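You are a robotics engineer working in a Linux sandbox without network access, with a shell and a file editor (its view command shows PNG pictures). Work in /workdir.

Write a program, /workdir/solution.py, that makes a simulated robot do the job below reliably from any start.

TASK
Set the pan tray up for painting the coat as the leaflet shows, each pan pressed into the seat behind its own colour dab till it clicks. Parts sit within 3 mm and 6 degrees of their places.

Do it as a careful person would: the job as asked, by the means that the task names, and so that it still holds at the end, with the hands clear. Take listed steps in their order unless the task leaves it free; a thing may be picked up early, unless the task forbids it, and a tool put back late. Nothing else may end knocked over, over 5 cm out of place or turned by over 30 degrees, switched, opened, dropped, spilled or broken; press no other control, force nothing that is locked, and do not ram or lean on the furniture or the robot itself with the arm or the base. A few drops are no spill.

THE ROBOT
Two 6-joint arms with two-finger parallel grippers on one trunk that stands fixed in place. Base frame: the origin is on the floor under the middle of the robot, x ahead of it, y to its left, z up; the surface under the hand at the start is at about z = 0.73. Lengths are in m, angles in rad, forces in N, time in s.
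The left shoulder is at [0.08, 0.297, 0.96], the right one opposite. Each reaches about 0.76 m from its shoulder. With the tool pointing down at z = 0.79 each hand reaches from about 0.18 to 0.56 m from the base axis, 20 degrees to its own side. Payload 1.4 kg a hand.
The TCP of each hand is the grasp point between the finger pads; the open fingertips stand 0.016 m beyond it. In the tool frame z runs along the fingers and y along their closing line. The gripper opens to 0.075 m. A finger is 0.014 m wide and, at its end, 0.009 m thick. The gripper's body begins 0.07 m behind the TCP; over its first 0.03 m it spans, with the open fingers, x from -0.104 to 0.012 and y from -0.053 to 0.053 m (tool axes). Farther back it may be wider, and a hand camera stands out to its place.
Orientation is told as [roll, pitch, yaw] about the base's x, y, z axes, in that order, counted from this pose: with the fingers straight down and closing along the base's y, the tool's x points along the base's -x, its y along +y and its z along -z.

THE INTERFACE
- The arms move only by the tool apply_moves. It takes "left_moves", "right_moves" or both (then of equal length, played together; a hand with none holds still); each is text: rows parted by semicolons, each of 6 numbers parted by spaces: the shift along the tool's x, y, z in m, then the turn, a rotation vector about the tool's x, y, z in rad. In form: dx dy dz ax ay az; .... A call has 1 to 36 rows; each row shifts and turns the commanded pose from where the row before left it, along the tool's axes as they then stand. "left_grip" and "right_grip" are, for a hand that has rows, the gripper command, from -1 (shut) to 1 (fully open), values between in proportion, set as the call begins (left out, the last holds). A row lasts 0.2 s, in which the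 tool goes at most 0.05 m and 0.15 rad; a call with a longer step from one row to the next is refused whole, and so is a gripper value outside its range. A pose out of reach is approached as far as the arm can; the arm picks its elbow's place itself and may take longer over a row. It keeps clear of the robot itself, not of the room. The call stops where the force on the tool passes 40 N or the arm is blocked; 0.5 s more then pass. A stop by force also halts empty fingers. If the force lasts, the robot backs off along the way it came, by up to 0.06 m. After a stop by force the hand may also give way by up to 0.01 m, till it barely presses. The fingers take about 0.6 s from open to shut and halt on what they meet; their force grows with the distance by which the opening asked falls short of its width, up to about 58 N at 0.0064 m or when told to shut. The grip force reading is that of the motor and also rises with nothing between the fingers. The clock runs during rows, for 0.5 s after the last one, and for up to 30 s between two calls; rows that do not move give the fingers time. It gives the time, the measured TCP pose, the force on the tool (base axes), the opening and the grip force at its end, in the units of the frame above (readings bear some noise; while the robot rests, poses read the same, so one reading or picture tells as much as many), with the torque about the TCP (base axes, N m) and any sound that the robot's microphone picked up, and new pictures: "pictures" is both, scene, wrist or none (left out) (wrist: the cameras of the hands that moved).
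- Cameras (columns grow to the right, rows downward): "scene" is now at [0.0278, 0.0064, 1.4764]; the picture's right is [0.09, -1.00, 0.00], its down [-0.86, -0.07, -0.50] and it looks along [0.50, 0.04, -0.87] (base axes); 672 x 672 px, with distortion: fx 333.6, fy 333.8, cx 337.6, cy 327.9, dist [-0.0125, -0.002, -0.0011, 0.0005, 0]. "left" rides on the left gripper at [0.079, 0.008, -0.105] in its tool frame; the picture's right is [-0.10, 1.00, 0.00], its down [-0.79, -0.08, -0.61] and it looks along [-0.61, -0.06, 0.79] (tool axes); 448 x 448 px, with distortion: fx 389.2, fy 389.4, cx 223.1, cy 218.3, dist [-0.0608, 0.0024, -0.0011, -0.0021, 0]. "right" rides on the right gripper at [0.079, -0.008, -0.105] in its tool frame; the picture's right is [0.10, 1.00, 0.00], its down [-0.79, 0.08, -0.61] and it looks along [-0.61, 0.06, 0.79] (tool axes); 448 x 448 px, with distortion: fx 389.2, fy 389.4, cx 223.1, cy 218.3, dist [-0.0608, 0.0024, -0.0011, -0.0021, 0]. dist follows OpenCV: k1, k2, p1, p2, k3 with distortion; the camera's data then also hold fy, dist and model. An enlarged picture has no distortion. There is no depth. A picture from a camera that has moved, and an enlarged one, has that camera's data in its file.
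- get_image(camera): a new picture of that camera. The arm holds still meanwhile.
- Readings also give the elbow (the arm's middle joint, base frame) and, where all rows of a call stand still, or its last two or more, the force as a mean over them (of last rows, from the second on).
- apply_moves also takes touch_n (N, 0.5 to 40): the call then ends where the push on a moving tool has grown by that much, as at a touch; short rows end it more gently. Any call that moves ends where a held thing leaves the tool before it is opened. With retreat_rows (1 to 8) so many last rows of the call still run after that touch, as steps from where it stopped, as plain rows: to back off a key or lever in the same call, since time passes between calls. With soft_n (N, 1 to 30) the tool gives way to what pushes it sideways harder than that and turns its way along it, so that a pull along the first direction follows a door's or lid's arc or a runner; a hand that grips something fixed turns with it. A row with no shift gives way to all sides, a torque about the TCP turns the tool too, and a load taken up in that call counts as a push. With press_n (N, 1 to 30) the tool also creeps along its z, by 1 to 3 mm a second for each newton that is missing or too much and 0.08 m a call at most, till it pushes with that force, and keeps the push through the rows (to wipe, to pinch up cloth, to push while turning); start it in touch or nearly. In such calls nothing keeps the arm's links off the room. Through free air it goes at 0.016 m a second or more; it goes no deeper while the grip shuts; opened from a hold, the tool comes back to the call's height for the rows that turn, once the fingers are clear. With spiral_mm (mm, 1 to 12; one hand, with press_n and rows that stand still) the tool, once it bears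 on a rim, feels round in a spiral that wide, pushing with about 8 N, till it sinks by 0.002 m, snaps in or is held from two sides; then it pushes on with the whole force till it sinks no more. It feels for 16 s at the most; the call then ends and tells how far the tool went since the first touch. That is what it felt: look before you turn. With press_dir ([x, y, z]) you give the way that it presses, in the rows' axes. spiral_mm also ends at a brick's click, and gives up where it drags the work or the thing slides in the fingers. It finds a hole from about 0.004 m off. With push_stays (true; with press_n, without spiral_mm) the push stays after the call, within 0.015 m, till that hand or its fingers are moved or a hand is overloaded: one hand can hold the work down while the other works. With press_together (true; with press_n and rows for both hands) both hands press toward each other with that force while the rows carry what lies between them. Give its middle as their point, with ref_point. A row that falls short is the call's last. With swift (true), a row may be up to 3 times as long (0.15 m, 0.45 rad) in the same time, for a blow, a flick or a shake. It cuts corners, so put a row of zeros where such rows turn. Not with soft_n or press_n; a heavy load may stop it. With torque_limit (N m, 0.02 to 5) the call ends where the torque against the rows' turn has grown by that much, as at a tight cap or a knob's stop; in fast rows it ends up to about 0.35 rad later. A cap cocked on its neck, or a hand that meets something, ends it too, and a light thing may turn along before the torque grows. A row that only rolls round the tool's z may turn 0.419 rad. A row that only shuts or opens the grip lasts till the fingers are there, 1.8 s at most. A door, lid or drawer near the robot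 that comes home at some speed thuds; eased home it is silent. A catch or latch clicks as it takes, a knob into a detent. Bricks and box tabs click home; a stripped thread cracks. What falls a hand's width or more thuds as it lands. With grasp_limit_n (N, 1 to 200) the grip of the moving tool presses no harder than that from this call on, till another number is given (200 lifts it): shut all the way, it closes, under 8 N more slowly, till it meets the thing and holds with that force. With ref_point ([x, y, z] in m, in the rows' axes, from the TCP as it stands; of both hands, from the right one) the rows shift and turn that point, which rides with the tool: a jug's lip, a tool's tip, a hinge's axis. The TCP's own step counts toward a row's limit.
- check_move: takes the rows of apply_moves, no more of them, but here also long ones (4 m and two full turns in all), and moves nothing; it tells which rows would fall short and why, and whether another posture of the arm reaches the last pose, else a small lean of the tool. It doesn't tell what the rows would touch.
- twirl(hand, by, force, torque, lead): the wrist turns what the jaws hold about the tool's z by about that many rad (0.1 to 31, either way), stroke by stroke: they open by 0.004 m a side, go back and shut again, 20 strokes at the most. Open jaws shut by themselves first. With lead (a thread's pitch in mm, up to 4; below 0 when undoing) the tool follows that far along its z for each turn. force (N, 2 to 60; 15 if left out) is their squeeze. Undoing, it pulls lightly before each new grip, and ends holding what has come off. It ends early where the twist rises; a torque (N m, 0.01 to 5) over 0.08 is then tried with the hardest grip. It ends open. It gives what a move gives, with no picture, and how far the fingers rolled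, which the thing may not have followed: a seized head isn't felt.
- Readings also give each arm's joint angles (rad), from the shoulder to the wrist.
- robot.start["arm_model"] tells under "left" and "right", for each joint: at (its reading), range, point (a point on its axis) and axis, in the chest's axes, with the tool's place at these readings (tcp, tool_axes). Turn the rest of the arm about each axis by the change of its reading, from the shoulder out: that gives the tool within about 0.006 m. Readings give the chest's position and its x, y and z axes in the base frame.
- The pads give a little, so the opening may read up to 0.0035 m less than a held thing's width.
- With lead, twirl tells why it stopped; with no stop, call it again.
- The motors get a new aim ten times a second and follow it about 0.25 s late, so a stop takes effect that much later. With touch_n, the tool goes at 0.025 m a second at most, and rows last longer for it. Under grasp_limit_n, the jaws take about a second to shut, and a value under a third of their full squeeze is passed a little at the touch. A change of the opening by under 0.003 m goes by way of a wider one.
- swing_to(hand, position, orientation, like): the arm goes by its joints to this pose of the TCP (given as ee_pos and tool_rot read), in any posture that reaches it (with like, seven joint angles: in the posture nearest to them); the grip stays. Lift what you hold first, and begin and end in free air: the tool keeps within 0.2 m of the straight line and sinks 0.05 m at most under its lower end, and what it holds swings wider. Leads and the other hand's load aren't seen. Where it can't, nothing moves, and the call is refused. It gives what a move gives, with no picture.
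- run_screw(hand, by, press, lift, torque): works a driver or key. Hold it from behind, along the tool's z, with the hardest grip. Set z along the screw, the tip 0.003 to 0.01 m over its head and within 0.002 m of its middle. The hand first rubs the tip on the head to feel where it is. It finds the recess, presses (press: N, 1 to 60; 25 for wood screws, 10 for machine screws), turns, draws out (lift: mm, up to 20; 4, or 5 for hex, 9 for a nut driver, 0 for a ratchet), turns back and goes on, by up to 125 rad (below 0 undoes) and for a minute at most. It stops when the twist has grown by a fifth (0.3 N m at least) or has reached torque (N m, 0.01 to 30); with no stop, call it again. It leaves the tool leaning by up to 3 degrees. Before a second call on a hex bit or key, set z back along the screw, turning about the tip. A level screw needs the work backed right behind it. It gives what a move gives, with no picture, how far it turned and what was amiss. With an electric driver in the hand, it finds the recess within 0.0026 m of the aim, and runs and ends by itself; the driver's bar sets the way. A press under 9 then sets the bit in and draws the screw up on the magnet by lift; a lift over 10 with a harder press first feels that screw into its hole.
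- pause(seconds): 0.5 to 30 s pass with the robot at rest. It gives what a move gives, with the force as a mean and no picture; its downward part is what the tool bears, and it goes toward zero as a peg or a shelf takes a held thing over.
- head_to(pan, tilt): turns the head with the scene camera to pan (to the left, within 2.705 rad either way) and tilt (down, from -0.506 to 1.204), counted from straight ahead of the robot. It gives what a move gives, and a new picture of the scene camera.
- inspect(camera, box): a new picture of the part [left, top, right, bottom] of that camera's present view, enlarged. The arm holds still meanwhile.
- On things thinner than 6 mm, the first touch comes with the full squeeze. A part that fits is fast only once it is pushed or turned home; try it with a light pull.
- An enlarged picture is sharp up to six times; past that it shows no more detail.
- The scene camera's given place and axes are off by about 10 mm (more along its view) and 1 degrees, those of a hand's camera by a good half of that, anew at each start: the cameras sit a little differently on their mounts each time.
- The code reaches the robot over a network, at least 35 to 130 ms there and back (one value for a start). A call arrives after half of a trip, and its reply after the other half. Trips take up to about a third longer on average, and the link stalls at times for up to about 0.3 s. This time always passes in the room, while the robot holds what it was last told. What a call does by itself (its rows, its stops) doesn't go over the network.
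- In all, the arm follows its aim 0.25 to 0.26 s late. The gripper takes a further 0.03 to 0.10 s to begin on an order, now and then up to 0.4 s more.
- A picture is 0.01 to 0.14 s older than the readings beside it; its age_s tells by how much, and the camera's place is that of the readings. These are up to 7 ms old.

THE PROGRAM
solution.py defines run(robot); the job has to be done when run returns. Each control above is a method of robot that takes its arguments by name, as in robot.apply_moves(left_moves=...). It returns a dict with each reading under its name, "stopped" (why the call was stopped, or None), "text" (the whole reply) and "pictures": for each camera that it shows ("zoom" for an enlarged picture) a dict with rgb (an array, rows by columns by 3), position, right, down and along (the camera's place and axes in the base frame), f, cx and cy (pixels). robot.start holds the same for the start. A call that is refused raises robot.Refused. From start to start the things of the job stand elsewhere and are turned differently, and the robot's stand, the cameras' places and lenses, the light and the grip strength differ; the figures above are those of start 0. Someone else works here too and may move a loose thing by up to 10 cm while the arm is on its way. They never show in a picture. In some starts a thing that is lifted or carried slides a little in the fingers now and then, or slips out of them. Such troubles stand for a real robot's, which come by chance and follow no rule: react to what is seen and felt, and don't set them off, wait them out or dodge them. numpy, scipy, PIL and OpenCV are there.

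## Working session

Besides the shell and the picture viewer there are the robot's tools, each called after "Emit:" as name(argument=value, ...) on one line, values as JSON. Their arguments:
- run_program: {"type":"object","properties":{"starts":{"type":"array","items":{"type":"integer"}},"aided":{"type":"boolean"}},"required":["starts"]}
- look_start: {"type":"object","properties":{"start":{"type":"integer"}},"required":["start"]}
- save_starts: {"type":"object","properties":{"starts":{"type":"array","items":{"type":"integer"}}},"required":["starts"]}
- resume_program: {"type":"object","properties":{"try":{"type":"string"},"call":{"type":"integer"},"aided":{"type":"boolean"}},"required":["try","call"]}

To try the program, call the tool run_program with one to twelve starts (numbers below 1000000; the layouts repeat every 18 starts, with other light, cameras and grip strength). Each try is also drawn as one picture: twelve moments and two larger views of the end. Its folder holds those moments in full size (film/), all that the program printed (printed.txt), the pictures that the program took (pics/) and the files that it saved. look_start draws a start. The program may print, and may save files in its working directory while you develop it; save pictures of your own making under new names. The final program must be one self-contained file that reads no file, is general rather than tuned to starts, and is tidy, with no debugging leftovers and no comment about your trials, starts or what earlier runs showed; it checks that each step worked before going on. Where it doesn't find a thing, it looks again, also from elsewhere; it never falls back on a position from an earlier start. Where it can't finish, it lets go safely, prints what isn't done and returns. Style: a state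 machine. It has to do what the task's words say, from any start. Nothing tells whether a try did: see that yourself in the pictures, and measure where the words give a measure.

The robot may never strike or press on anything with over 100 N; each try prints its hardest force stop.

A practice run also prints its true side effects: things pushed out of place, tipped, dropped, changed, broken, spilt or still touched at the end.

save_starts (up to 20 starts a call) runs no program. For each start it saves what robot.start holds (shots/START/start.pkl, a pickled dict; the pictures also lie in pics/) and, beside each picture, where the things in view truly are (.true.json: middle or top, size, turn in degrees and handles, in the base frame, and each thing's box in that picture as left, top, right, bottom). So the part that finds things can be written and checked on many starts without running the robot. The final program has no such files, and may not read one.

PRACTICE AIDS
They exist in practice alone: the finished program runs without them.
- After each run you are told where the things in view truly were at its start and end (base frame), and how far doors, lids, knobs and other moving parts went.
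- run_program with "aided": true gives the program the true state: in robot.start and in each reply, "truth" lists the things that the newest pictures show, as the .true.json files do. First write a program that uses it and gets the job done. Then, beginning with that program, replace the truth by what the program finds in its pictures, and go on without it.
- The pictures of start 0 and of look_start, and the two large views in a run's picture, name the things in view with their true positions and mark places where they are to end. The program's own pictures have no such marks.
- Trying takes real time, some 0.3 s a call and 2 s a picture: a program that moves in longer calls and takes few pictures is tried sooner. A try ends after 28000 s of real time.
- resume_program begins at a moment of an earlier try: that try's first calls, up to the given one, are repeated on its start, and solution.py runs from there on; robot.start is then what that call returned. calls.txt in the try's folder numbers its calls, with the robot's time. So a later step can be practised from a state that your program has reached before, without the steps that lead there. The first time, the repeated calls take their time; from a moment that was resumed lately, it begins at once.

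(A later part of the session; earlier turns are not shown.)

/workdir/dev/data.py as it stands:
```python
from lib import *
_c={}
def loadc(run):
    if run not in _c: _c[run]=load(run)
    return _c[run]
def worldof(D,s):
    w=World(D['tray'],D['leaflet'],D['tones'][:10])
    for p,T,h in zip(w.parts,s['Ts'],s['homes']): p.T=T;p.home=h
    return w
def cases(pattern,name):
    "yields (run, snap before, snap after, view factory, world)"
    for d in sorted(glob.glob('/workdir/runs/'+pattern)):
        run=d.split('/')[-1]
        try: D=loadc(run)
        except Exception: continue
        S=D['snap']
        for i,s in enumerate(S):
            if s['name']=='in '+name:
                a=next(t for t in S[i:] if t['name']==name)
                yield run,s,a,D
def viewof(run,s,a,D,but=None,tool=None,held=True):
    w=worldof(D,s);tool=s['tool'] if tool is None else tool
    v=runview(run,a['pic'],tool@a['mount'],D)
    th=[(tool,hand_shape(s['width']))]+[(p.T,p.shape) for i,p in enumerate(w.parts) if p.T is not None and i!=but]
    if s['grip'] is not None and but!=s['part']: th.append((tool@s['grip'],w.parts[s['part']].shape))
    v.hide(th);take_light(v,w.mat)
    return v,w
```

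```bash
cd /workdir/dev; cat tr.py; python3 tr.py 020_start13 "steel dipper" 385 440 | cut -c1-190
```

```text
"tr.py RUN name from to : truth of a thing per call"
from data import *
run,name,a,b=sys.argv[1],sys.argv[2],int(sys.argv[3]),int(sys.argv[4])
D=loadc(run)
for i in range(a,b+1):
    n,k,r=D['log'][i-1]
    arm='left' if 'left_moves' in k or k.get('camera')=='left' else 'right'
    t=[t for t in r.get('truth') or [] if name in t['name']]
    print(i,n[:5],'' if arm+'_ee_pos' not in r else f"{arm[0]} {(1000*np.array(r[arm+'_ee_pos'])).round(1)} w{1000*r[arm+'_width']:.1f} g{r[arm+'_finger_force']} F{r[arm+'_contact_force']}",r.get('heard') or '',' | '.join(f"{(1000*np.array(x['centre'])).round(1)} yaw {x['yaw']:.1f} tilt {x['tilt']:.1f}" for x in t))
385 apply r [ 206.4 -158.7  783.9] w37.0 g58.0 F[1.0, 1.2, -0.7]  [469. -18. 764.] yaw -38.0 tilt 0.0 | [ 208. -164.  766.] yaw -55.0 tilt 19.0
386 get_i   [469. -18. 764.] yaw -38.0 tilt 0.0 | [ 208. -164.  766.] yaw -55.0 tilt 19.0
387 apply r [400.   -2.6 801. ] w37.0 g57.8 F[-1.5, -1.1, 0.4]  [469. -18. 764.] yaw -38.0 tilt 0.0 | [408. -13. 785.] yaw 57.0 tilt 1.0
388 get_i   [469. -18. 764.] yaw -38.0 tilt 0.0 | [408. -13. 785.] yaw 57.0 tilt 1.0
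389 apply r [400.2  -7.8 789.8] w37.0 g58.9 F[-0.2, -2.0, 0.6]  [469. -18. 764.] yaw -38.0 tilt 0.0 | [407. -17. 774.] yaw 58.0 tilt 1.0
390 get_i   [469. -18. 764.] yaw -38.0 tilt 0.0 | [407. -17. 774.] yaw 58.0 tilt 1.0
391 apply r [402.3  -9.7 788.1] w37.0 g57.6 F[-1.0, -1.0, -0.2]  [469. -18. 764.] yaw -38.0 tilt 0.0 | [409. -19. 772.] yaw 57.0 tilt 1.0
392 apply r [402.4  -8.6 785.6] w37.0 g58.3 F[-1.7, -3.1, 0.6]  [469. -18. 764.] yaw -38.0 tilt 0.0 | [410. -18. 769.] yaw 57.0 tilt 1.0
393 apply r [402.6  -8.5 784.3] w37.0 g57.8 F[-2.0, -4.7, 0.7]  [469. -18. 764.] yaw -38.0 tilt 0.0 | [410. -18. 768.] yaw 57.0 tilt 1.0
394 apply r [403.1  -8.  784.4] w37.0 g57.7 F[0.4, -0.6, 0.4]  [469. -18. 764.] yaw -38.0 tilt 0.0 | [410. -17. 768.] yaw 57.0 tilt 0.0
395 apply r [402.5  -7.5 783.9] w37.0 g58.0 F[-1.1, 0.2, 1.8]  [469. -18. 764.] yaw -38.0 tilt 0.0 | [410. -18. 768.] yaw 57.0 tilt 0.0
396 apply r [402.5  -8.  783.2] w37.0 g58.4 F[-2.3, -2.7, 1.9]  [469. -18. 764.] yaw -38.0 tilt 0.0 | [409. -17. 767.] yaw 57.0 tilt 0.0
397 apply r [402.5  -7.6 783. ] w37.0 g58.0 F[-1.2, -0.5, 2.2]  [469. -18. 764.] yaw -38.0 tilt 0.0 | [409. -17. 767.] yaw 57.0 tilt 0.0
398 apply r [402.4  -7.9 782.6] w37.0 g57.6 F[-2.0, -3.7, 4.2]  [469. -18. 764.] yaw -38.0 tilt 0.0 | [409. -17. 767.] yaw 57.0 tilt 0.0
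399 apply r [402.5  -7.3 782.7] w37.0 g57.8 F[0.0, 0.7, 4.0]  [469. -18. 764.] yaw -38.0 tilt 0.0 | [409. -17. 767.] yaw 57.0 tilt 0.0
400 apply r [402.5  -7.1 782.3] w37.0 g57.4 F[-0.6, 1.1, 5.6]  [469. -18. 764.] yaw -38.0 tilt 0.0 | [409. -17. 767.] yaw 57.0 tilt 0.0
401 apply r [402.7  -7.6 782.1] w37.0 g57.6 F[-2.3, 0.1, 7.1]  [469. -18. 764.] yaw -38.0 tilt 0.0 | [409. -17. 767.] yaw 57.0 tilt 0.0
402 get_i   [469. -18. 764.] yaw -38.0 tilt 0.0 | [409. -17. 767.] yaw 57.0 tilt 0.0
403 apply r [402.6  -7.8 782.8] w37.0 g57.8 F[-1.5, -0.1, 1.7]  [469. -18. 764.] yaw -38.0 tilt 0.0 | [409. -17. 767.] yaw 57.0 tilt 0.0
404 apply r [402.5  -8.1 783.4] w37.0 g57.8 F[-0.5, 1.5, -0.5]  [469. -18. 764.] yaw -38.0 tilt 0.0 | [409. -17. 767.] yaw 57.0 tilt 0.0
405 get_i   [469. -18. 764.] yaw -38.0 tilt 0.0 | [409. -17. 767.] yaw 57.0 tilt 0.0
406 apply r [401.3  -8.6 787.4] w37.0 g57.8 F[4.1, 6.4, -2.4]  [469. -18. 764.] yaw -38.0 tilt 0.0 | [408. -19. 770.] yaw 57.0 tilt 1.0
407 get_i   [469. -18. 764.] yaw -38.0 tilt 0.0 | [408. -19. 770.] yaw 57.0 tilt 1.0
408 apply r [402.   -9.3 786.6] w37.0 g57.4 F[2.9, 3.6, -2.0]  [469. -18. 764.] yaw -38.0 tilt 0.0 | [409. -20. 770.] yaw 57.0 tilt 1.0
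409 apply r [401.2  -8.6 786.3] w37.0 g58.1 F[0.4, 0.1, 0.3]  [469. -18. 764.] yaw -38.0 tilt 0.0 | [409. -20. 770.] yaw 57.0 tilt 1.0
410 apply r [402.   -7.9 785.8] w37.0 g57.9 F[0.6, -0.1, -0.1]  [469. -18. 764.] yaw -38.0 tilt 0.0 | [410. -18. 770.] yaw 57.0 tilt 1.0
411 apply r [402.1  -6.6 785.2] w37.0 g58.3 F[0.1, -0.8, -0.5]  [469. -18. 764.] yaw -38.0 tilt 0.0 | [410. -18. 769.] yaw 57.0 tilt 0.0
412 apply r [402.4  -6.6 785. ] w37.0 g57.6 F[-0.6, -0.8, 0.7]  [469. -18. 764.] yaw -38.0 tilt 0.0 | [410. -17. 769.] yaw 57.0 tilt 1.0
413 apply r [402.5  -6.3 784.7] w37.0 g57.9 F[0.5, 0.6, 0.8]  [469. -18. 764.] yaw -38.0 tilt 0.0 | [410. -17. 769.] yaw 57.0 tilt 1.0
414 apply r [402.6  -6.4 784.9] w37.0 g57.2 F[1.1, 1.6, 0.9]  [469. -18. 764.] yaw -38.0 tilt 0.0 | [411. -17. 769.] yaw 57.0 tilt 1.0
415 apply r [402.6  -6.7 784.6] w37.0 g57.7 F[-0.5, -1.0, 3.0]  [469. -18. 764.] yaw -38.0 tilt 0.0 | [411. -17. 769.] yaw 57.0 tilt 1.0
416 apply r [402.2  -6.  784.5] w37.0 g57.7 F[0.1, 0.8, 3.9]  [469. -18. 764.] yaw -38.0 tilt 0.0 | [410. -17. 769.] yaw 57.0 tilt 1.0
417 get_i   [469. -18. 764.] yaw -38.0 tilt 0.0 | [410. -17. 769.] yaw 57.0 tilt 1.0
418 apply r [402.7  -7.  785.2] w37.0 g58.7 F[-0.4, -1.7, -0.3]  [469. -18. 764.] yaw -38.0 tilt 0.0 | [411. -17. 769.] yaw 57.0 tilt 1.0
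419 apply r [402.4  -7.3 789.8] w37.0 g57.4 F[-2.2, -4.6, 0.5]  [469. -18. 764.] yaw -38.0 tilt 0.0 | [410. -18. 774.] yaw 57.0 tilt 1.0
420 get_i   [469. -18. 764.] yaw -38.0 tilt 0.0 | [410. -18. 774.] yaw 57.0 tilt 1.0
421 apply r [402.9  -7.5 789.1] w37.0 g57.8 F[3.4, 6.2, -1.9]  [469. -18. 764.] yaw -38.0 tilt 0.0 | [409. -18. 772.] yaw 57.0 tilt 1.0
422 apply r [400.9  -7.6 787.4] w37.0 g58.0 F[1.6, 2.6, 0.3]  [469. -18. 764.] yaw -38.0 tilt 0.0 | [409. -18. 771.] yaw 57.0 tilt 1.0
423 apply r [399.5  -8.1 786.1] w37.0 g57.6 F[0.4, -0.4, -0.9]  [469. -18. 764.] yaw -38.0 tilt 0.0 | [407. -19. 769.] yaw 57.0 tilt 1.0
424 apply r [400.2  -7.2 785.6] w37.0 g57.6 F[1.3, 0.1, -1.0]  [469. -18. 764.] yaw -38.0 tilt 0.0 | [408. -18. 769.] yaw 57.0 tilt 0.0
425 apply r [400.1  -6.6 785.5] w37.0 g58.1 F[-0.5, 0.5, 0.2]  [469. -18. 764.] yaw -38.0 tilt 0.0 | [408. -17. 769.] yaw 57.0 tilt 0.0
426 apply r [400.2  -6.3 784. ] w37.0 g57.9 F[0.6, -0.4, -0.4]  [469. -18. 764.] yaw -38.0 tilt 0.0 | [408. -17. 768.] yaw 57.0 tilt 0.0
427 apply r [400.6  -6.8 783.4] w37.0 g58.0 F[2.8, 4.9, -1.0]  [469. -18. 764.] yaw -38.0 tilt 0.0 | [407. -17. 767.] yaw 57.0 tilt 0.0
428 apply r [399.   -6.  782.8] w37.0 g58.3 F[-0.8, -1.1, 0.8]  [469. -18. 764.] yaw -38.0 tilt 0.0 | [407. -17. 767.] yaw 57.0 tilt 0.0
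429 apply r [399.5  -6.2 782.7] w37.0 g58.1 F[0.0, 0.1, 2.3]  [469. -18. 764.] yaw -38.0 tilt 0.0 | [407. -17. 767.] yaw 57.0 tilt 0.0
430 apply r [399.9  -6.2 782.6] w37.0 g57.8 F[-1.0, -0.2, 3.5]  [469. -18. 764.] yaw -38.0 tilt 0.0 | [407. -17. 767.] yaw 57.0 tilt 0.0
431 apply r [400.2  -6.3 782.4] w37.0 g58.1 F[-1.3, -1.5, 4.6]  [469. -18. 764.] yaw -38.0 tilt 0.0 | [407. -17. 767.] yaw 57.0 tilt 0.0
432 get_i   [469. -18. 764.] yaw -38.0 tilt 0.0 | [407. -17. 767.] yaw 57.0 tilt 0.0
433 apply r [400.5  -6.7 783.3] w37.0 g57.7 F[0.6, 1.4, 0.7]  [469. -18. 764.] yaw -38.0 tilt 0.0 | [408. -17. 767.] yaw 57.0 tilt 0.0
434 apply r [400.1  -8.3 785.4] w37.0 g57.6 F[-1.5, 0.3, -0.8]  [469. -18. 764.] yaw -38.0 tilt 0.0 | [407. -18. 769.] yaw 57.0 tilt 0.0
435 get_i   [469. -18. 764.] yaw -38.0 tilt 0.0 | [407. -18. 769.] yaw 57.0 tilt 0.0
436 apply r [402.4  -7.3 792.3] w37.0 g57.8 F[0.4, 1.3, -1.0]  [469. -18. 764.] yaw -38.0 tilt 0.0 | [409. -17. 775.] yaw 57.0 tilt 0.0
437 apply r [402.2  -7.8 791.9] w37.0 g57.8 F[1.1, 2.1, -1.3]  [469. -18. 764.] yaw -38.0 tilt 0.0 | [409. -17. 775.] yaw 57.0 tilt 0.0
438 get_i   [469. -18. 764.] yaw -38.0 tilt 0.0 | [409. -17. 775.] yaw 57.0 tilt 0.0
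439 apply r [401.8  -8.2 791.7] w37.0 g58.5 F[-0.1, 1.1, -1.0]  [469. -18. 764.] yaw -38.0 tilt 0.0 | [409. -18. 775.] yaw 57.0 tilt 0.0
440 apply r [402.2  -8.7 791.4] w37.0 g58.3 F[0.8, 2.8, -1.2]  [469. -18. 764.] yaw -38.0 tilt 0.0 | [409. -18. 775.] yaw 57.0 tilt 0.0
```

```bash
cd /workdir; ls; wc -l src/*.py; grep -v done /tmp/cov_a.txt | tail -20; grep -v done /tmp/cov_b.txt | tail -20; wc -l /tmp/cov_*.txt; ps aux | grep t56 | head
```

```text
__pycache__
build.sh
dev
pics
runs
shots
solution.py
src
start0
  222 src/p1_geometry.py
  120 src/p2_shapes.py
  266 src/p3_vision.py
  316 src/p4_world.py
  237 src/p5_arm.py
  169 src/p6_plan.py
  484 src/p7_job.py
 1814 total
6 [500.  30.] 13 [ 748. -333.  742.] t0: [r c23.4 w8/21 lean 44 slack 9,23]
10 [550. -20.] 10 [731.  16. 745.] t0: [l c38.2 w4/16 lean 45 slack 4,46 via [400.  80.]] [r c10.3 w38/52 lean 30 slack 64,32]
14 [550.  30.] 13 [700.  61. 750.] t0: [l c26.3 w8/26 lean 48 slack 17,49 via [445. 230.]] [l c2.0 w8/22 lean 10 slack 55,40]
23 [550.  80.] 10 [ 782. -353.  745.] t0: [r c40.7 w4/28 lean 50 slack 20,38 via [400.   0.]] [r c19.4 w38/52 lean 40 slack 58,36]
73 [500.  30.] 12 [ 741. -153.  739.] t0: NONE
79 [550. -20.] 11 [ 776. -431.  745.] t0: [r c25.8 w4/28 lean 50 slack 14,46 via [400. -80.]] [r c3.9 w38/52 lean 10 slack 41,15]
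80 [550. -20.] 11 [ 779. -379.  745.] t0: [r c25.4 w4/26 lean 47 slack 10,44 via [400. -80.]] [r c3.9 w38/52 lean 10 slack 41,15]
  30 /tmp/cov_a.txt
  26 /tmp/cov_b.txt
  56 total
agent     9082  0.0  0.0   4320  2644 ?        S    15:31   0:00 grep t56
```

```bash
cd /workdir; cat src/p7_*.py
```

```text
# ----------------------------------------------------------------------------- the state machine

HEAD_AIMS = [(0.0, 1.05), (-0.15, 0.95), (0.15, 1.15)]
ZOOM_SPOTS = [(0, 160, 0), (30, -290, 0)]   # on the mat
LOOKOUTS = [(-250, -1), (230, 1), (-20, 1), (-480, -1)]     # along the mat, and which arm looks from there
TRIES = 10                                  # mishaps with one part before it is given up
# Where a part is offered to its seat, one after the other: along the tool's x and y.
OFFERS = [(0, 0), (0, 0), (-1.5, 0), (1.5, 0), (0, 1.5), (0, -1.5), (-3, 0), (3, 0)]
ARM_ERROR = (10, 10, 6, 1.7, 1.7, 1.7)      # how far a hand may be from where it is thought to be
# How far a part may be from where it is thought to be in the tool frame.
JUST_GRASPED, CARRIED, SLID = (0.7, 0.7, 0.7, 1, 1, 1), (0.7, 0.1, 0.7, 0.15, 1, 0.15), (3, 0.3, 3, 0.3, 4, 0.3)
BRUSH_CARRIED, BRUSH_SLID = (0.3, 1.5, 0.1, 0.1, 0.3, 1.5), (0.3, 0.3, 3, 0.3, 4, 0.3)      # along and across it


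class Job:
    """Each state does one step, checks it, and gives the next state."""

    def __init__(self, robot):
        self.robot = robot
        self.arms = [Arm(name, robot.start, self.call) for name in ("left", "right")]
        self.world = self.part = self.leg = self.arm = self.scene = None
        self.boxes = []                     # the parts of the scene camera's picture that are enlarged
        self.backdrops = []                 # those pictures at first, if every part was found in them
        self.mend = pose()                  # takes the scene camera's told pose to its true one
        self.fixes = None                   # what was known of the arm before it went for the part
        self.grip = None                    # the pose of the held part in the tool frame
        self.offers = 0                     # how often the held part has missed its seat
        self.catches = 0                    # how many hold a pan, by the sounds
        self.mishaps = 0                    # since the last part went home
        self.surveyed = False               # whether the table was looked over since a part was last moved

    def run(self):
        state = self.start
        while state:
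            try:
                state = state()
            except Trouble as trouble:
                print(f"{self.part.name if self.part else 'Looking'}: {trouble}")
                self.mishaps += 1
                state = self.recover if self.world and self.mishaps < 3 * TRIES else self.finish

    def call(self, control, **arguments):
        """Uses a control of the robot, and listens: a pan snaps into its catch, and pops out of it."""
        try:
            reply = getattr(self.robot, control)(**arguments)
        except self.robot.Refused as refusal:
            raise Trouble(f"{control} was refused: {refusal}") from None
        for sound in re.findall("snap|pop", str(reply.get("heard"))) if self.world else []:
            self.catches += 1 if sound == "snap" else -1
            if sound == "pop":
                for part in self.world.parts:
                    part.fast = False
            elif self.part and self.part.shape is PAN:
                self.part.clicked = self.part.fast = True
        return reply

    # States.

    def start(self):
        """Swings the arms out of the way, and finds the tray, the leaflet and the colour dabs."""
        for arm in self.arms:
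            arm.follow([arm.rest])
        for pan, down in HEAD_AIMS:
            self.scene = View(self.call("head_to", pan=pan, tilt=down)["pictures"]["scene"])
            rough = find_tray(self.scene)
            if rough is None:
                continue
            self.boxes = [self.scene.box_round(apply(rough, np.array([spot]))[0], 135) for spot in ZOOM_SPOTS]
            views = self.zooms(rough)
            seen = refine_tray(views, rough)
            if seen is None:
                continue
            tray = pose((*seen[:2, 3], MAT_TOP), Z * gap(pose(), seen)[5])
            self.mend = tray @ inv(seen)
            for view in views + [self.scene]:
                view.camera = self.mend @ view.told
                take_light(view, tray)
            self.world = World(tray, find_leaflet(views, tray), read_dabs(views[0], tray))
            self.world.search(views)
            self.backdrops = views if all(part.T is not None for part in self.world.parts) else []
            return self.choose
        return self.finish

    def survey(self):
        """Looks over the table again with the arms out of the way."""
        world = self.world
        self.park()
        views = self.zooms(world.mat)
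        world.follow_tray(views)
        for part in world.parts:
            if part.T is not None and not part.clicked:
                world.track(views, part)
        if self.part is None or self.part.tries < TRIES / 2:
            for view, earlier in zip(views, self.backdrops):
                view.erase_unchanged(earlier)
        world.search(views)
        self.surveyed = True
        return self.choose

    def seek(self):
        """Looks for a missing part with the hands' cameras."""
        world = self.world
        for along, side in LOOKOUTS:
            self.arm = next(arm for arm in self.arms if arm.side == side)
            self.park(but=self.arm)
            x, y, _ = world.mat[:3, 3]
            self.travel(pose((max(x - 170, 280), y + along, MAT_TOP + 170), DOWN), OPEN)
            view = self.arm.see()
            self.take_bearing(view)
            take_light(view, world.mat)
            view.hide(self.things(but=world.parts))
            world.search([view])
            if self.part.T is not None:
                break
        return self.choose

    def choose(self):
        """Takes the leaflet's next step, and plans how to carry its part. A loose pan comes first."""
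        self.part = self.leg = None
        if not all(arm.fixes for arm in self.arms):
            return self.calibrate
        due = self.doubted()[::-1] + [part for part in self.world.parts if not part.home]
        part = self.part = next((part for part in due if part.tries < TRIES), None)
        if part is None or part.shape is BRUSH and not self.world.rest.home:
            return self.finish if self.surveyed else self.survey
        if part.T is None:
            part.tries += 1
            return self.seek if self.surveyed and part.tries % 2 else self.survey
        if part.post:
            return self.revisit
        self.leg = plan_leg(self.world, self.arms, part)
        if self.leg is None:
            part.tries += 2
            raise Trouble("no hand can get hold of it")
        self.arm, self.fixes = self.leg.arm, self.leg.arm.fixes
        self.park(but=self.arm)
        return self.approach

    def calibrate(self):
        """Measures an arm's camera mount against its fingers, and the arm against the tray."""
        arm = self.arm = next(arm for arm in self.arms[::-1] if not arm.fixes)
        self.park(but=arm)
        base = SHOULDER * (1, arm.side, 0)
        x, y, _ = self.world.tray[:3, 3] - base
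        for nearer, aside in ((0, 0), (25, 4), (10, -5)):
            swing = pose(base, Z * (np.degrees(np.arctan2(y, x)) + aside * arm.side))
            self.travel(swing @ pose((min(np.hypot(x, y) - 50, 445) - nearer, 0, MAT_TOP + 90), DOWN), OPEN)
            view = arm.see()
            mount = find_mount(view, arm.mount, arm.width)
            if mount is None:
                continue
            arm.mount, view.camera = mount, arm.tool @ mount
            if any(self.take_bearing(view, doubt=doubt) for doubt in (1, 1.6, 2.2)):
                return self.choose
        raise Trouble(f"the {arm.name} hand's camera does not make out the fingers and the tray")

    def approach(self):
        """Brings the hand over the part and finds the part there. If it lies otherwise, the plan is void."""
        part, leg = self.part, self.leg
        self.travel(raised(leg.start @ leg.entry, 38), leg.opening)
        if not self.spot(reach=1):
            part.tries += 1
            return self.survey
        off = gap(leg.start, likest(part.shape, part.T, leg.start))
        void = norm(off[:3]) > 4 or norm(off[3:]) > 6 or self.arm.leeway(leg.start @ leg.entry) < 0
        if void and part.tries % 2 == 0:
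            part.tries += 1
            return self.choose
        return self.grasp

    def grasp(self):
        """Lowers the fingers round the part and shuts them."""
        arm, part, leg = self.arm, self.part, self.leg
        aim = likest(part.shape, part.T, leg.start) @ leg.entry
        tips = apply(aim, np.array([(7, 0, 16), (-7, 0, 16)]))[:, 2].min()
        up = Z - aim[:3, 1] * aim[2, 1]     # along the pads
        arm.steer(pose(up / up[2] * (apply(part.T, part.bulk)[:, 2].max() + 6 - tips)) @ aim, 2, 4)
        if not self.spot(reach=0.3):
            raise Trouble("it is not where it was")
        leg.start = likest(part.shape, part.T, leg.start)
        if abs(leg.entry[2, 1]) > 0.1:      # the upper finger must get over the wall first
            arm.steer(raised(leg.start @ leg.entry, 9), 2, 3)
        arm.steer(leg.start @ leg.entry, min(1.5, leg.play / 3), 0.9)
        miss = gap(inv(leg.entry), inv(arm.tool) @ leg.start)
        arm.grip(0)
        self.surveyed = False
        if abs(arm.width - leg.width + 1.5) > 4:
            raise Trouble("the fingers did not close on it")
        self.grip, part.T, self.offers = moved(inv(leg.hold), miss * (1, 0, 1, 0, 1, 0)), None, 0
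        return self.carry

    def carry(self):
        """Lifts the part, sees how it sits in the fingers, and takes it to over its next place."""
        arm, leg = self.arm, self.leg
        arm.lift(18)
        self.feel(arm.see(), JUST_GRASPED)
        self.travel(self.seating())
        return self.line_up if leg.last else self.set_down

    def line_up(self):
        """Steers the part to just over its seat, by pictures that show both."""
        arm, part, leg = self.arm, self.part, self.leg
        for _ in range(5):
            view = arm.see()
            self.feel(view)
            if not self.take_bearing(view) and not self.take_bearing(view, doubt=1.6):
                raise Trouble("the hand's camera does not make out the tray")
            miss = gap(arm.tool @ self.grip, raised(leg.end, part.depth + 5))
            if norm(miss[:2]) < 2.5 and abs(miss[2]) < 4.5 and norm(miss[3:]) < 2.5:
                break
            arm.steer(raised(self.seating(), part.depth + 5), 1.2, 3)
        return self.press

    def press(self):
        """Lowers the part into its seat. A pan is pressed till it clicks; the others only drop in."""
        arm, part = self.arm, self.part
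        aim = self.seating()
        arm.sink(pose(aim[:3, :2] @ OFFERS[self.offers] * (1, 1, 0)) @ aim, 18 if part.shape is PAN else 14, 12)
        if part.fast:
            arm.relax(9)
            return self.release
        view = arm.see()
        self.feel(view, depth=part.depth)
        sunk = self.take_bearing(view) and -part.off_goal(arm.tool @ self.grip)[2] < part.depth / 2
        arm.relax(4)
        if sunk or part.fast:
            return self.release
        self.offers += 1
        if self.offers == len(OFFERS):
            raise Trouble("it does not go into its seat")
        arm.lift(6)
        return self.line_up

    def set_down(self):
        """Stands the part on the mat."""
        arm, part, leg = self.arm, self.part, self.leg
        self.feel(arm.see())
        aim = leg.end @ inv(self.grip)
        arm.follow([raised(aim, 10)], 10)
        arm.sink(aim, 12, 10)
        arm.relax(4)
        part.relays += 1
        part.clicked = part.fast = False
        return self.release

    def release(self):
        """Opens the fingers as far as there is room, and draws them up clear of the part."""
        arm, part, leg = self.arm, self.part, self.leg
        obstacles = self.world.obstacles()
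        tool = leg.end @ inv(self.grip)
        room = [clearance(obstacles, raised(tool, 2)[None], hand_cloud(leg.width + 2 * play), 2)[0] for play in PLAYS]
        part.T, self.grip = leg.end, None
        arm.grip(leg.width + 2 * max(play for play, left in zip(PLAYS, room) if left >= min(room[0], 1.5)))
        self.withdraw()
        return self.check if leg.last else self.survey

    def revisit(self):
        """Goes back for a close look at a part that may have left its seat."""
        self.arm, tool = self.part.post
        self.park(but=self.arm)
        self.travel(tool, OPEN)
        return self.check

    def check(self):
        """Sees whether the part sits in its seat."""
        arm, part = self.arm, self.part
        view = arm.see()
        known = self.take_bearing(view)
        T, support = self.find(view, 2)
        seen, part.post = known and support > SURE, (arm, arm.tool)
        part.crooked = norm(part.off_goal(T)[3:])
        part.home = part.clicked and part not in self.doubted() if part.shape is PAN else seen and part.sits(T)
        if part.home:
            part.T, self.mishaps = part.goal, 0
        elif part.shape is PAN and (part.sits(T, 2) if seen else part.clicked):
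            return self.secure
        else:
            print(f"{part.name}: it does not sit in its seat")
            part.T, part.post, part.clicked = T if support > SURE else None, None, False
            part.tries += 1
        return self.choose

    def secure(self):
        """Presses on a pan in its seat with the shut fingertips. If it was loose, it clicks."""
        arm, part = self.arm, self.part
        aim = plan_push(self.world, arm, part)
        self.travel(raised(aim, 20), PUSH_OPENING)
        if not self.take_bearing(arm.see()):
            raise Trouble("the hand's camera does not make out the tray")
        arm.steer(raised(aim, 6), 2, 3)
        arm.sink(aim, 22, 14)
        part.home = part.fast = part.clicked = part.fast or part.clicked and part.crooked < 3
        part.tries += 1
        if self.catches < sum(pan.clicked for pan in self.world.parts) and not self.doubted():
            part = max((pan for pan in self.world.parts if pan.clicked), key=lambda pan: pan.crooked)
            part.home = part.fast = part.clicked = False
        if not part.clicked:
            print(f"{part.name}: it does not click, and is to be set in anew")
            part.post = None
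        arm.relax(4)
        self.withdraw()
        return self.choose

    def recover(self):
        """Frees the hand after a mishap: what it still holds is stood on the mat."""
        arm, part, leg = self.arm, self.part, self.leg
        if part:
            part.tries += 1
        if self.holding():
            if part.fast:
                return self.release
            part.failed.append((arm, leg.end @ leg.hold))
            arm.lift(18)
            self.leg = plan_put_down(self.world, part, leg, self.grip)
            self.travel(self.leg.end @ inv(self.grip))
            return self.set_down
        if leg and self.grip is None:
            part.failed.append((arm, leg.start @ leg.entry))
            arm.fixes = self.fixes
        self.grip = None
        if arm:
            self.let_go()
        return self.survey

    def finish(self):
        """Clears the hands away and tells what is left undone."""
        if self.world is None:
            print("Not done: the tray was not found.")
            return None
        try:
            if self.arm:
                self.let_go()
            self.park()
        except Trouble as trouble:
            print(f"Not done: the arms are not parked; {trouble}")
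        for part in self.world.parts:
            if not part.home:
                print(f"Not done: {part.name} is not in its place.")
        if self.catches < sum(part.clicked for part in self.world.parts):
            print("Not done: a pan has popped out of its catch.")
        return None

    # Helpers.

    def holding(self):
        return self.grip is not None and self.arm.width > max(self.leg.width - 5, 1)

    def doubted(self):
        """If a catch has let go: the pans that have clicked, but not since."""
        clicked = [part for part in self.world.parts if part.clicked]
        return [part for part in clicked if not part.fast and self.catches < len(clicked)]

    def zooms(self, mat):
        """Enlarged pictures of the scene camera that together show the table."""
        views = []
        for box in self.boxes:
            view = View(self.call("inspect", camera="scene", box=box)["pictures"]["zoom"])
            view.camera = self.mend @ view.told
            take_light(view, mat)
            views.append(view)
        return views

    def park(self, but=None):
        for arm in self.arms:
            if arm is not but and norm(arm.tool[:3, 3] - arm.rest[:3, 3]) > 40:
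                arm.follow(arm.route(arm.rest, self.world.obstacles(), hand_cloud(arm.width), 18))

    def travel(self, goal, opening=None):
        """Takes the hand, and what it holds, to a pose or as near over it as is safe."""
        arm = self.arm
        if self.grip is None:
            cloud, margin = np.r_[hand_cloud(arm.width), hand_cloud(opening)], 18
        else:
            cloud, margin = np.r_[hand_cloud(arm.width), np.insert(apply(self.grip, self.part.bulk), 3, 0, axis=1)], 12
        arm.follow(arm.route(goal, self.world.obstacles(), cloud, margin), opening=opening)

    def seating(self):
        """The tool's pose that puts the part, as it now sits in the fingers, in its next place."""
        tool = (self.leg.end @ inv(self.grip))[None]
        room = clearance(self.world.obstacles(), tool, hand_cloud(self.leg.width + 2), 1)[0]
        if self.arm.leeway(tool)[0] < -2 or room < -1.5:
            raise Trouble("it sits badly in the fingers")
        return tool[0]

    def withdraw(self):
        """Draws the hand straight up from between the parts."""
        arm = self.arm
        clear = arm.tool[2, 3] + 26
        for _ in range(3):
            if arm.tool[2, 3] < clear:
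                arm.lift(clear + 5 - arm.tool[2, 3])

    def let_go(self):
        """Opens shut fingers, after lowering what they hold till it stands, and draws a low hand up."""
        arm = self.arm
        if self.grip is not None:
            arm.sink(arm.tool, 12, 10)
        arm.relax(4)
        if arm.opening == 0 and arm.width > 1:
            arm.grip(arm.width + 7)
        if arm.tool[2, 3] < MAT_TOP + 70:
            self.withdraw()

    def things(self, but):
        """The hand and the parts, as (pose, shape), save for some parts."""
        arm = self.arm
        found = [(arm.tool, hand_shape(arm.width + 3))]
        found += [(part.T, part.shape) for part in self.world.parts if part.T is not None and part not in but]
        if self.grip is not None and self.part not in but:
            found.append((arm.tool @ self.grip, self.part.shape))
        return found

    def take_bearing(self, view, stands=False, doubt=1):
        """Learns where the hand truly is from the tray, or the brush stands, if the picture shows them well."""
        arm, world = self.arm, self.world
        seated = [part for part in world.parts if part.home]
        shape, known, least = ((STANDS, world.mat, 0.6) if stands else
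                               (TRAY.holding([(part.seat, part.shape) for part in seated]), world.tray, 0.72))
        view.hide(self.things(but=seated))
        T, support, _ = locate(view, shape, known, doubt * np.array(ARM_ERROR))
        if support > least:
            arm.learn(known @ inv(T) @ arm.tool)
            view.camera = arm.tool @ arm.mount
        return support > least

    def find(self, view, reach):
        """The part's pose and its support, in a picture whose camera's place is well known."""
        part = self.part
        view.hide(self.things(but=[part]))
        seated = norm(part.off_goal(part.T)[:3]) < 12
        if part.shape is BRUSH:
            T = likest(BRUSH, pose((*part.T[:2, 3], part.goal[2, 3]), part.T[:3, :3]), part.T) if seated else part.T
            return locate(view, BRUSH, T, (reach, reach, 0.1, 0.1, 0.1, 2))[:2]
        return locate(view, part.look.sunk(part.depth) if seated else part.look, part.T, (reach, reach, 4, 5, 5, 5))[:2]

    def spot(self, reach):
        """Whether the part is under the hand. With no better landmark near, it tells where the hand truly is."""
        arm, part, world = self.arm, self.part, self.world
        view, place = arm.see(), part.T[:2, 3]
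        on_stands = part.shape is BRUSH and part.T[2, 3] > MAT_TOP + 10
        if self.take_bearing(view) if world.on_tray(part.T) else on_stands and self.take_bearing(view, stands=True):
            part.T, support = self.find(view, 5 * reach)
        else:
            view.hide(self.things(but=[part]))
            lean = 7 if world.uneven(part, part.T) else 1.5
            for doubt in (reach, 1.8 * reach):
                seen, support, _ = locate(view, part.look, part.T, doubt * np.array((10, 10, 6, lean, lean, 6)))
                if support > SURE:
                    break
            if norm(seen[:2, 3] - place) > 12:
                if not part.tries:
                    return False
                take_light(view, world.mat)
                support *= world.misfit(view, part, seen) < 3 and norm(gap(seen, part.T)[:3]) < 40
            if support > SURE:
                part.T = world.laid(part, pose((*place, 0), seen[:3, :3]))
                arm.learn(part.T @ inv(seen) @ arm.tool)
        if support <= SURE:
            part.T = None
            part.sought.append(place)
        return support > SURE

    def feel(self, view, spread=CARRIED, depth=0):
        """Measures how the held part sits in the fingers, and so follows it if it slides."""
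        arm, part = self.arm, self.part
        if not self.holding():
            raise Trouble("it has slipped from the fingers")
        view.hide(self.things(but=[part]))
        held, look, wider, axes = arm.tool @ self.grip, part.look, SLID, arm.tool[:3, :3]
        if part.shape is BRUSH:
            spread, wider, axes = BRUSH_CARRIED, BRUSH_SLID, levelled(BRUSH, held)[:3, :3]
        elif depth:
            look = look.sunk(depth)
        seen, support, _ = fit([view], look, held, spread, frame=axes)
        if support < 0.8:
            slid, better, _ = locate(view, look, held, wider, axes)
            seen = slid if better > support + 0.13 else seen
        self.grip = inv(arm.tool) @ seen


def run(robot):
    Job(robot).run()
```

```bash
cd /workdir; cat src/p5_*.py
```

```text
# ---------------------------------------------------------------------------------- the arms

SHOULDER, WRIST, LONGEST = np.array([60.0, 300, 960]), np.array([-44, 0, -166.3]), 512.0
CAMERA = np.array([79.0, 8, -105])
DOWN = np.diag([-1.0, 1, -1])
OPEN = 75.0
STILL = "0 0 0 0 0 0"


class Trouble(Exception):
    """A step did not work."""


def posture(side, T):
    """For a tool pose, or a stack: the arm's swing, its wrist's place out and up, and the wrist's angles."""
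    x, y, z = np.moveaxis(T[..., :3, :3], -2, 0)
    wrist = T[..., :3, 3] + T[..., :3, :3] @ WRIST - SHOULDER * (1, side, 1)
    swing = np.arctan2(wrist[..., 1:2], wrist[..., :1])
    ahead, aside = np.cos(swing) * x + np.sin(swing) * y, np.cos(swing) * y - np.sin(swing) * x
    pitch = np.arctan2(ahead[..., 2:], z[..., 2:]) % (2 * np.pi)
    first = np.cos(pitch) * ahead - np.sin(pitch) * z
    return np.concatenate([swing, norm(wrist[..., :2], axis=-1, keepdims=True) - 20 - 74 * np.sin(pitch),
                           wrist[..., 2:] - 74 * np.cos(pitch), pitch, -np.arcsin(aside[..., 2:].clip(-1, 1)),
                           np.arctan2(-first[..., 1:2], first[..., :1])], -1)


def tools_in(side, postures):
    """The tool poses of a stack of postures."""
    swing, out, up, pitch, yaw, roll = postures.T
    radius = out + 20 + 74 * np.sin(pitch)
    T = np.tile(np.eye(4), (len(postures), 1, 1))
    T[:, :3, :3] = (Rotation.from_euler("ZYX", np.c_[swing, pitch, yaw])
                    * Rotation.from_rotvec(np.outer(roll, Z))).as_matrix()
    T[:, :3, 3] = (np.c_[radius * np.cos(swing), radius * np.sin(swing), up + 74 * np.cos(pitch)]
                   + SHOULDER * (1, side, 1) - T[:, :3, :3] @ WRIST)
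    return T


def slack(postures):
    """How far postures are from the arm's nearest limit, in degrees or, for its stretch, in mm."""
    swing, out, up, pitch, yaw, roll = np.moveaxis(postures, -1, 0)
    stretch = np.hypot(out, up)
    bend = np.arccos(((stretch ** 2 - 264 ** 2 - 252.2 ** 2) / (2 * 264 * 252.2)).clip(-1, 1))
    shoulder = np.arctan2(out, up) - np.arctan2(252.2 * np.sin(bend), 264 + 252.2 * np.cos(bend))
    elbow = bend + 0.24
    left = [1.9 - abs(swing), 1.5 + shoulder, 3.0 - elbow, 1.53 - abs(pitch - shoulder - elbow),
            1.53 - abs(yaw), 2.05 - abs(roll)]
    return np.minimum(np.degrees(np.min(left, axis=0)), LONGEST - stretch)


def hand_cloud(opening):
    """Points over the hand in the tool frame, each with the room that it asks for."""
    points = []
    for z in (16, 12, 8, 3, -3, -9, -15, -24, -34, -45, -57, -70):
        back, thick = np.interp(-z, (-16, -8, 15, 70), (-7, -9, -28, -80)), np.interp(-z, (15, 70), (9, 29))
        points += [(x, side * (opening / 2 + out), z, max(0, -z / 20)) for side in (1, -1) for out in (0, thick)
                   for x in np.linspace(back, 7 if z > 10 else 8.5, 4)]
    points += [(x, y, z, 9) for z, half in ((-72, 53), (-105, 70)) for y in np.linspace(-half, half, 7)
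               for x in np.linspace(-102, 10, 6) if z > -100 or x in (-102, 10)]
    points += [(83, y, -110, 20) for y in (-8, 8)] + [(x, 0, -112, 22) for x in (30, 55)] + [(*WRIST, 50)]
    return np.array(points, float)


def clearance(obstacles, poses, cloud, enough):
    """For each of a stack of poses, how far the cloud that it carries stays from the obstacles, up to enough."""
    points = (poses[:, :3, :3] @ cloud[:, :3].T + poses[:, :3, 3:]).transpose(1, 2, 0).astype(np.float32)
    low, high = points.min(2) - cloud[:, 3] - enough, points.max(2) + cloud[:, 3] + enough
    least = np.full(len(poses), float(enough))
    for T, half, is_round in obstacles:
        extent = abs(T[:3, :3]) @ half
        near = ((low.T < T[:3, 3] + extent) & (high.T > T[:3, 3] - extent)).all(1)
        if near.any():
            back = inv(T).astype(np.float32)
            local = abs(np.tensordot(back[:3, :3], points[:, near], 1) + back[:3, 3, None, None])
            if is_round:
                local[0], local[1] = np.hypot(local[0], local[1]), 0
            beyond = local - np.float32(half)[:, None, None]
            distance = np.sqrt((beyond.clip(0) ** 2).sum(0)) + beyond.max(0).clip(None, 0)
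            least = np.minimum(least, (distance - cloud[near, 3:]).min(0))
    return least


class Arm:
    """One arm, with what its camera has taught about where the hand truly is."""

    def __init__(self, name, start, call):
        self.name, self.call = name, call
        self.side = 1 if name == "left" else -1
        self.fixes = []                     # (posture, shift and turn from the read wrist to the true one)
        self.opening = OPEN                 # as last ordered
        self.lead = np.zeros(6)             # how far small moves have put the command ahead of the tool
        self.note(start)
        told = inv(self.read) @ View(start["pictures"][name]).told
        self.mount = pose(CAMERA * (1, self.side, 1), told[:3, :3])
        self.rest = pose((220, 450 * self.side, 980), DOWN)

    def note(self, reply):
        turn = Rotation.from_euler("xyz", reply[self.name + "_tool_rot"]).as_matrix()
        self.read = pose(1000 * np.array(reply[self.name + "_ee_pos"]), turn @ DOWN)
        self.width = 1000 * reply[self.name + "_width"]
        self.reply = reply

    def apart(self, T):
        """How far the arm's posture at a pose, or at each of a stack, is from that of each fix."""
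        here, known = (np.reshape(postures, (-1, 6)) / (1, 250, 250, 1, 1, 2)
                       for postures in (posture(self.side, T), [fix[0] for fix in self.fixes]))
        return cdist(here, known).reshape(T.shape[:-2] + (len(known),))

    def error(self, T):
        if not self.fixes:
            return np.zeros(6)
        weights = 1 / (self.apart(T) ** 2 + 0.02 ** 2) ** 2
        return weights / weights.sum(-1, keepdims=True) @ [fix[1] for fix in self.fixes]

    @property
    def tool(self):
        return self.true_for(self.read)

    def true_for(self, reading):
        return moved(reading @ pose(WRIST), self.error(reading)) @ pose(-WRIST)

    def reading_for(self, T, rounds=3):
        reading = T
        for _ in range(rounds):
            reading = moved(T @ pose(WRIST), -self.error(reading)) @ pose(-WRIST)
        return reading

    def learn(self, tool):
        """Notes where the tool truly is now."""
        self.fixes = [fix for fix, apart in zip(self.fixes, self.apart(self.read)) if apart > 0.15]
        self.fixes.append((posture(self.side, self.read), gap(self.read @ pose(WRIST), tool @ pose(WRIST))))

    def leeway(self, tools):
        """How far true tool poses are from the arm's limits, and the camera from looking at the robot's plate."""
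        tools = self.reading_for(tools, 1)
        return np.minimum(slack(posture(self.side, tools)), (tools @ self.mount)[..., 0, 3] - ROBOT_FRONT + 4)

    def order(self, rows, opening=None):
        orders = {self.name + "_moves": ";".join(rows)}
        if opening is not None:
            orders[self.name + "_grip"] = float(2 * min(opening / OPEN, 1) - 1)
            self.opening = opening
        self.note(self.call("apply_moves", **orders))
        return self.reply

    def rows_through(self, readings, stride):
        rows, here = [], self.read
        for there in readings:
            step = gap(pose(), inv(here) @ there)
            count = int(max(norm(step[:3]) / stride, norm(step[3:]) / 7)) + 1
            for k in range(count):
                shift = pose(turn=-step[3:] * k / count)[:3, :3] @ step[:3] / count
                rows.append(" ".join(f"{value:.6f}" for value in np.r_[shift / 1000, np.radians(step[3:] / count)]))
            here = there
        return rows

    def follow(self, path, stride=35, opening=None):
        """Takes the tool through a list of true poses."""
        rows = self.rows_through([self.reading_for(T) for T in path], stride)
        self.lead = np.zeros(6)
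        for first in range(0, len(rows), 35):
            if self.order(rows[first:first + 35] + [STILL], opening)["stopped"]:
                raise Trouble(f"the {self.name} arm was stopped: {self.reply['stopped']}")
            opening = None

    def nudge(self, by):
        """A small move. What the soft joints leave undone of it adds to the command's lead."""
        before, lead = self.tool, self.lead
        self.follow([moved(before, by)], 10)
        self.lead = lead + by - gap(before, self.tool)

    def relax(self, left):
        """Takes the command's lead back till so much is left, so that the hand bears on little."""
        lead = norm(self.lead[:3])
        if lead > left + 2:
            self.nudge((left / lead - 1) * self.lead)

    def lift(self, height):
        """Draws the hand straight up."""
        self.follow([moved(self.tool, np.r_[Z * height - self.lead[:3], -self.lead[3:]])], 8)

    def steer(self, T, across, upright):
        """Takes the tool to a nearby pose, and mends what the joints' friction leaves undone."""
        for step in range(14):
            miss = gap(self.tool, T)
            if norm(miss[:2]) < across and abs(miss[2]) < upright and norm(miss[3:]) < 1.2:
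                return
            if norm(self.lead[:3]) > 18:
                break
            self.nudge(miss * (0.55 if norm(miss[:3]) < 5 else 0.9))
            across, upright = across + 0.03 * step, upright + 0.03 * step
        if norm(gap(self.tool, T)[:3]) > 4:
            raise Trouble(f"the {self.name} hand does not get to its aim")

    def sink(self, T, lead, force):
        """Lowers the tool along the plumb line of a pose till something clicks or bears it."""
        for _ in range(30):
            bears = -self.lead[2] > lead or self.reply[self.name + "_contact_force"][2] > force
            if bears or "snap" in str(self.reply.get("heard")):
                return
            by = 0.55 * gap(self.tool, T)
            by[2] = -2.0 if self.lead[2] > -9 else -3.0
            self.nudge(by)

    def grip(self, opening):
        self.order([STILL], opening)

    def route(self, goal, obstacles, cloud, margin):
        """The lowest way that keeps a cloud of points clear, to a pose at or above a goal."""
        start, aim = self.read, self.reading_for(goal)
        ends = posture(self.side, np.array([start, aim]))
        turn = np.degrees(abs(ends[1] - ends[0])[[0, 3, 4, 5]].max())
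        part = np.linspace(0, 1, int(max(norm(gap(start, aim)[:3]) / 22, turn / 6)) + 2)
        slope = start[2, 3] + part * (aim[2, 3] - start[2, 3])
        best = None
        for lift, pull in itertools.product(range(0, 161, 8), (0, 60, -50, 130)):
            postures = np.linspace(*ends, len(part))
            postures[:, 1] -= pull * np.sin(np.pi * part)
            postures[:, 2] += np.maximum(slope, slope.min() + lift) - tools_in(self.side, postures)[:, 2, 3]
            postures[:, 1] = np.minimum(postures[:, 1], np.sqrt(LONGEST ** 2 - postures[:, 2] ** 2))
            path = np.array([self.true_for(T) for T in tools_in(self.side, postures)])
            room = min(clearance(obstacles, path, cloud, margin).min(), margin + 2 + 2 * slack(postures)[1:].min())
            if best is None or room > best[0] + 1:
                best = room, list(path)
            if room >= margin:
                break
        room, path = best
        if room < 0:
            raise Trouble(f"the {self.name} arm has no free way")
        lower = np.array([raised(goal, height) for height in np.linspace(path[-1][2, 3] - goal[2, 3], 0, 20)])
        clear = np.cumprod(clearance(obstacles, lower, cloud, margin) >= room).sum()
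        return path + list(lower[1:clear][-1:])

    def see(self):
        return View(self.call("get_image", camera=self.name)["pictures"][self.name], self.tool @ self.mount)
```

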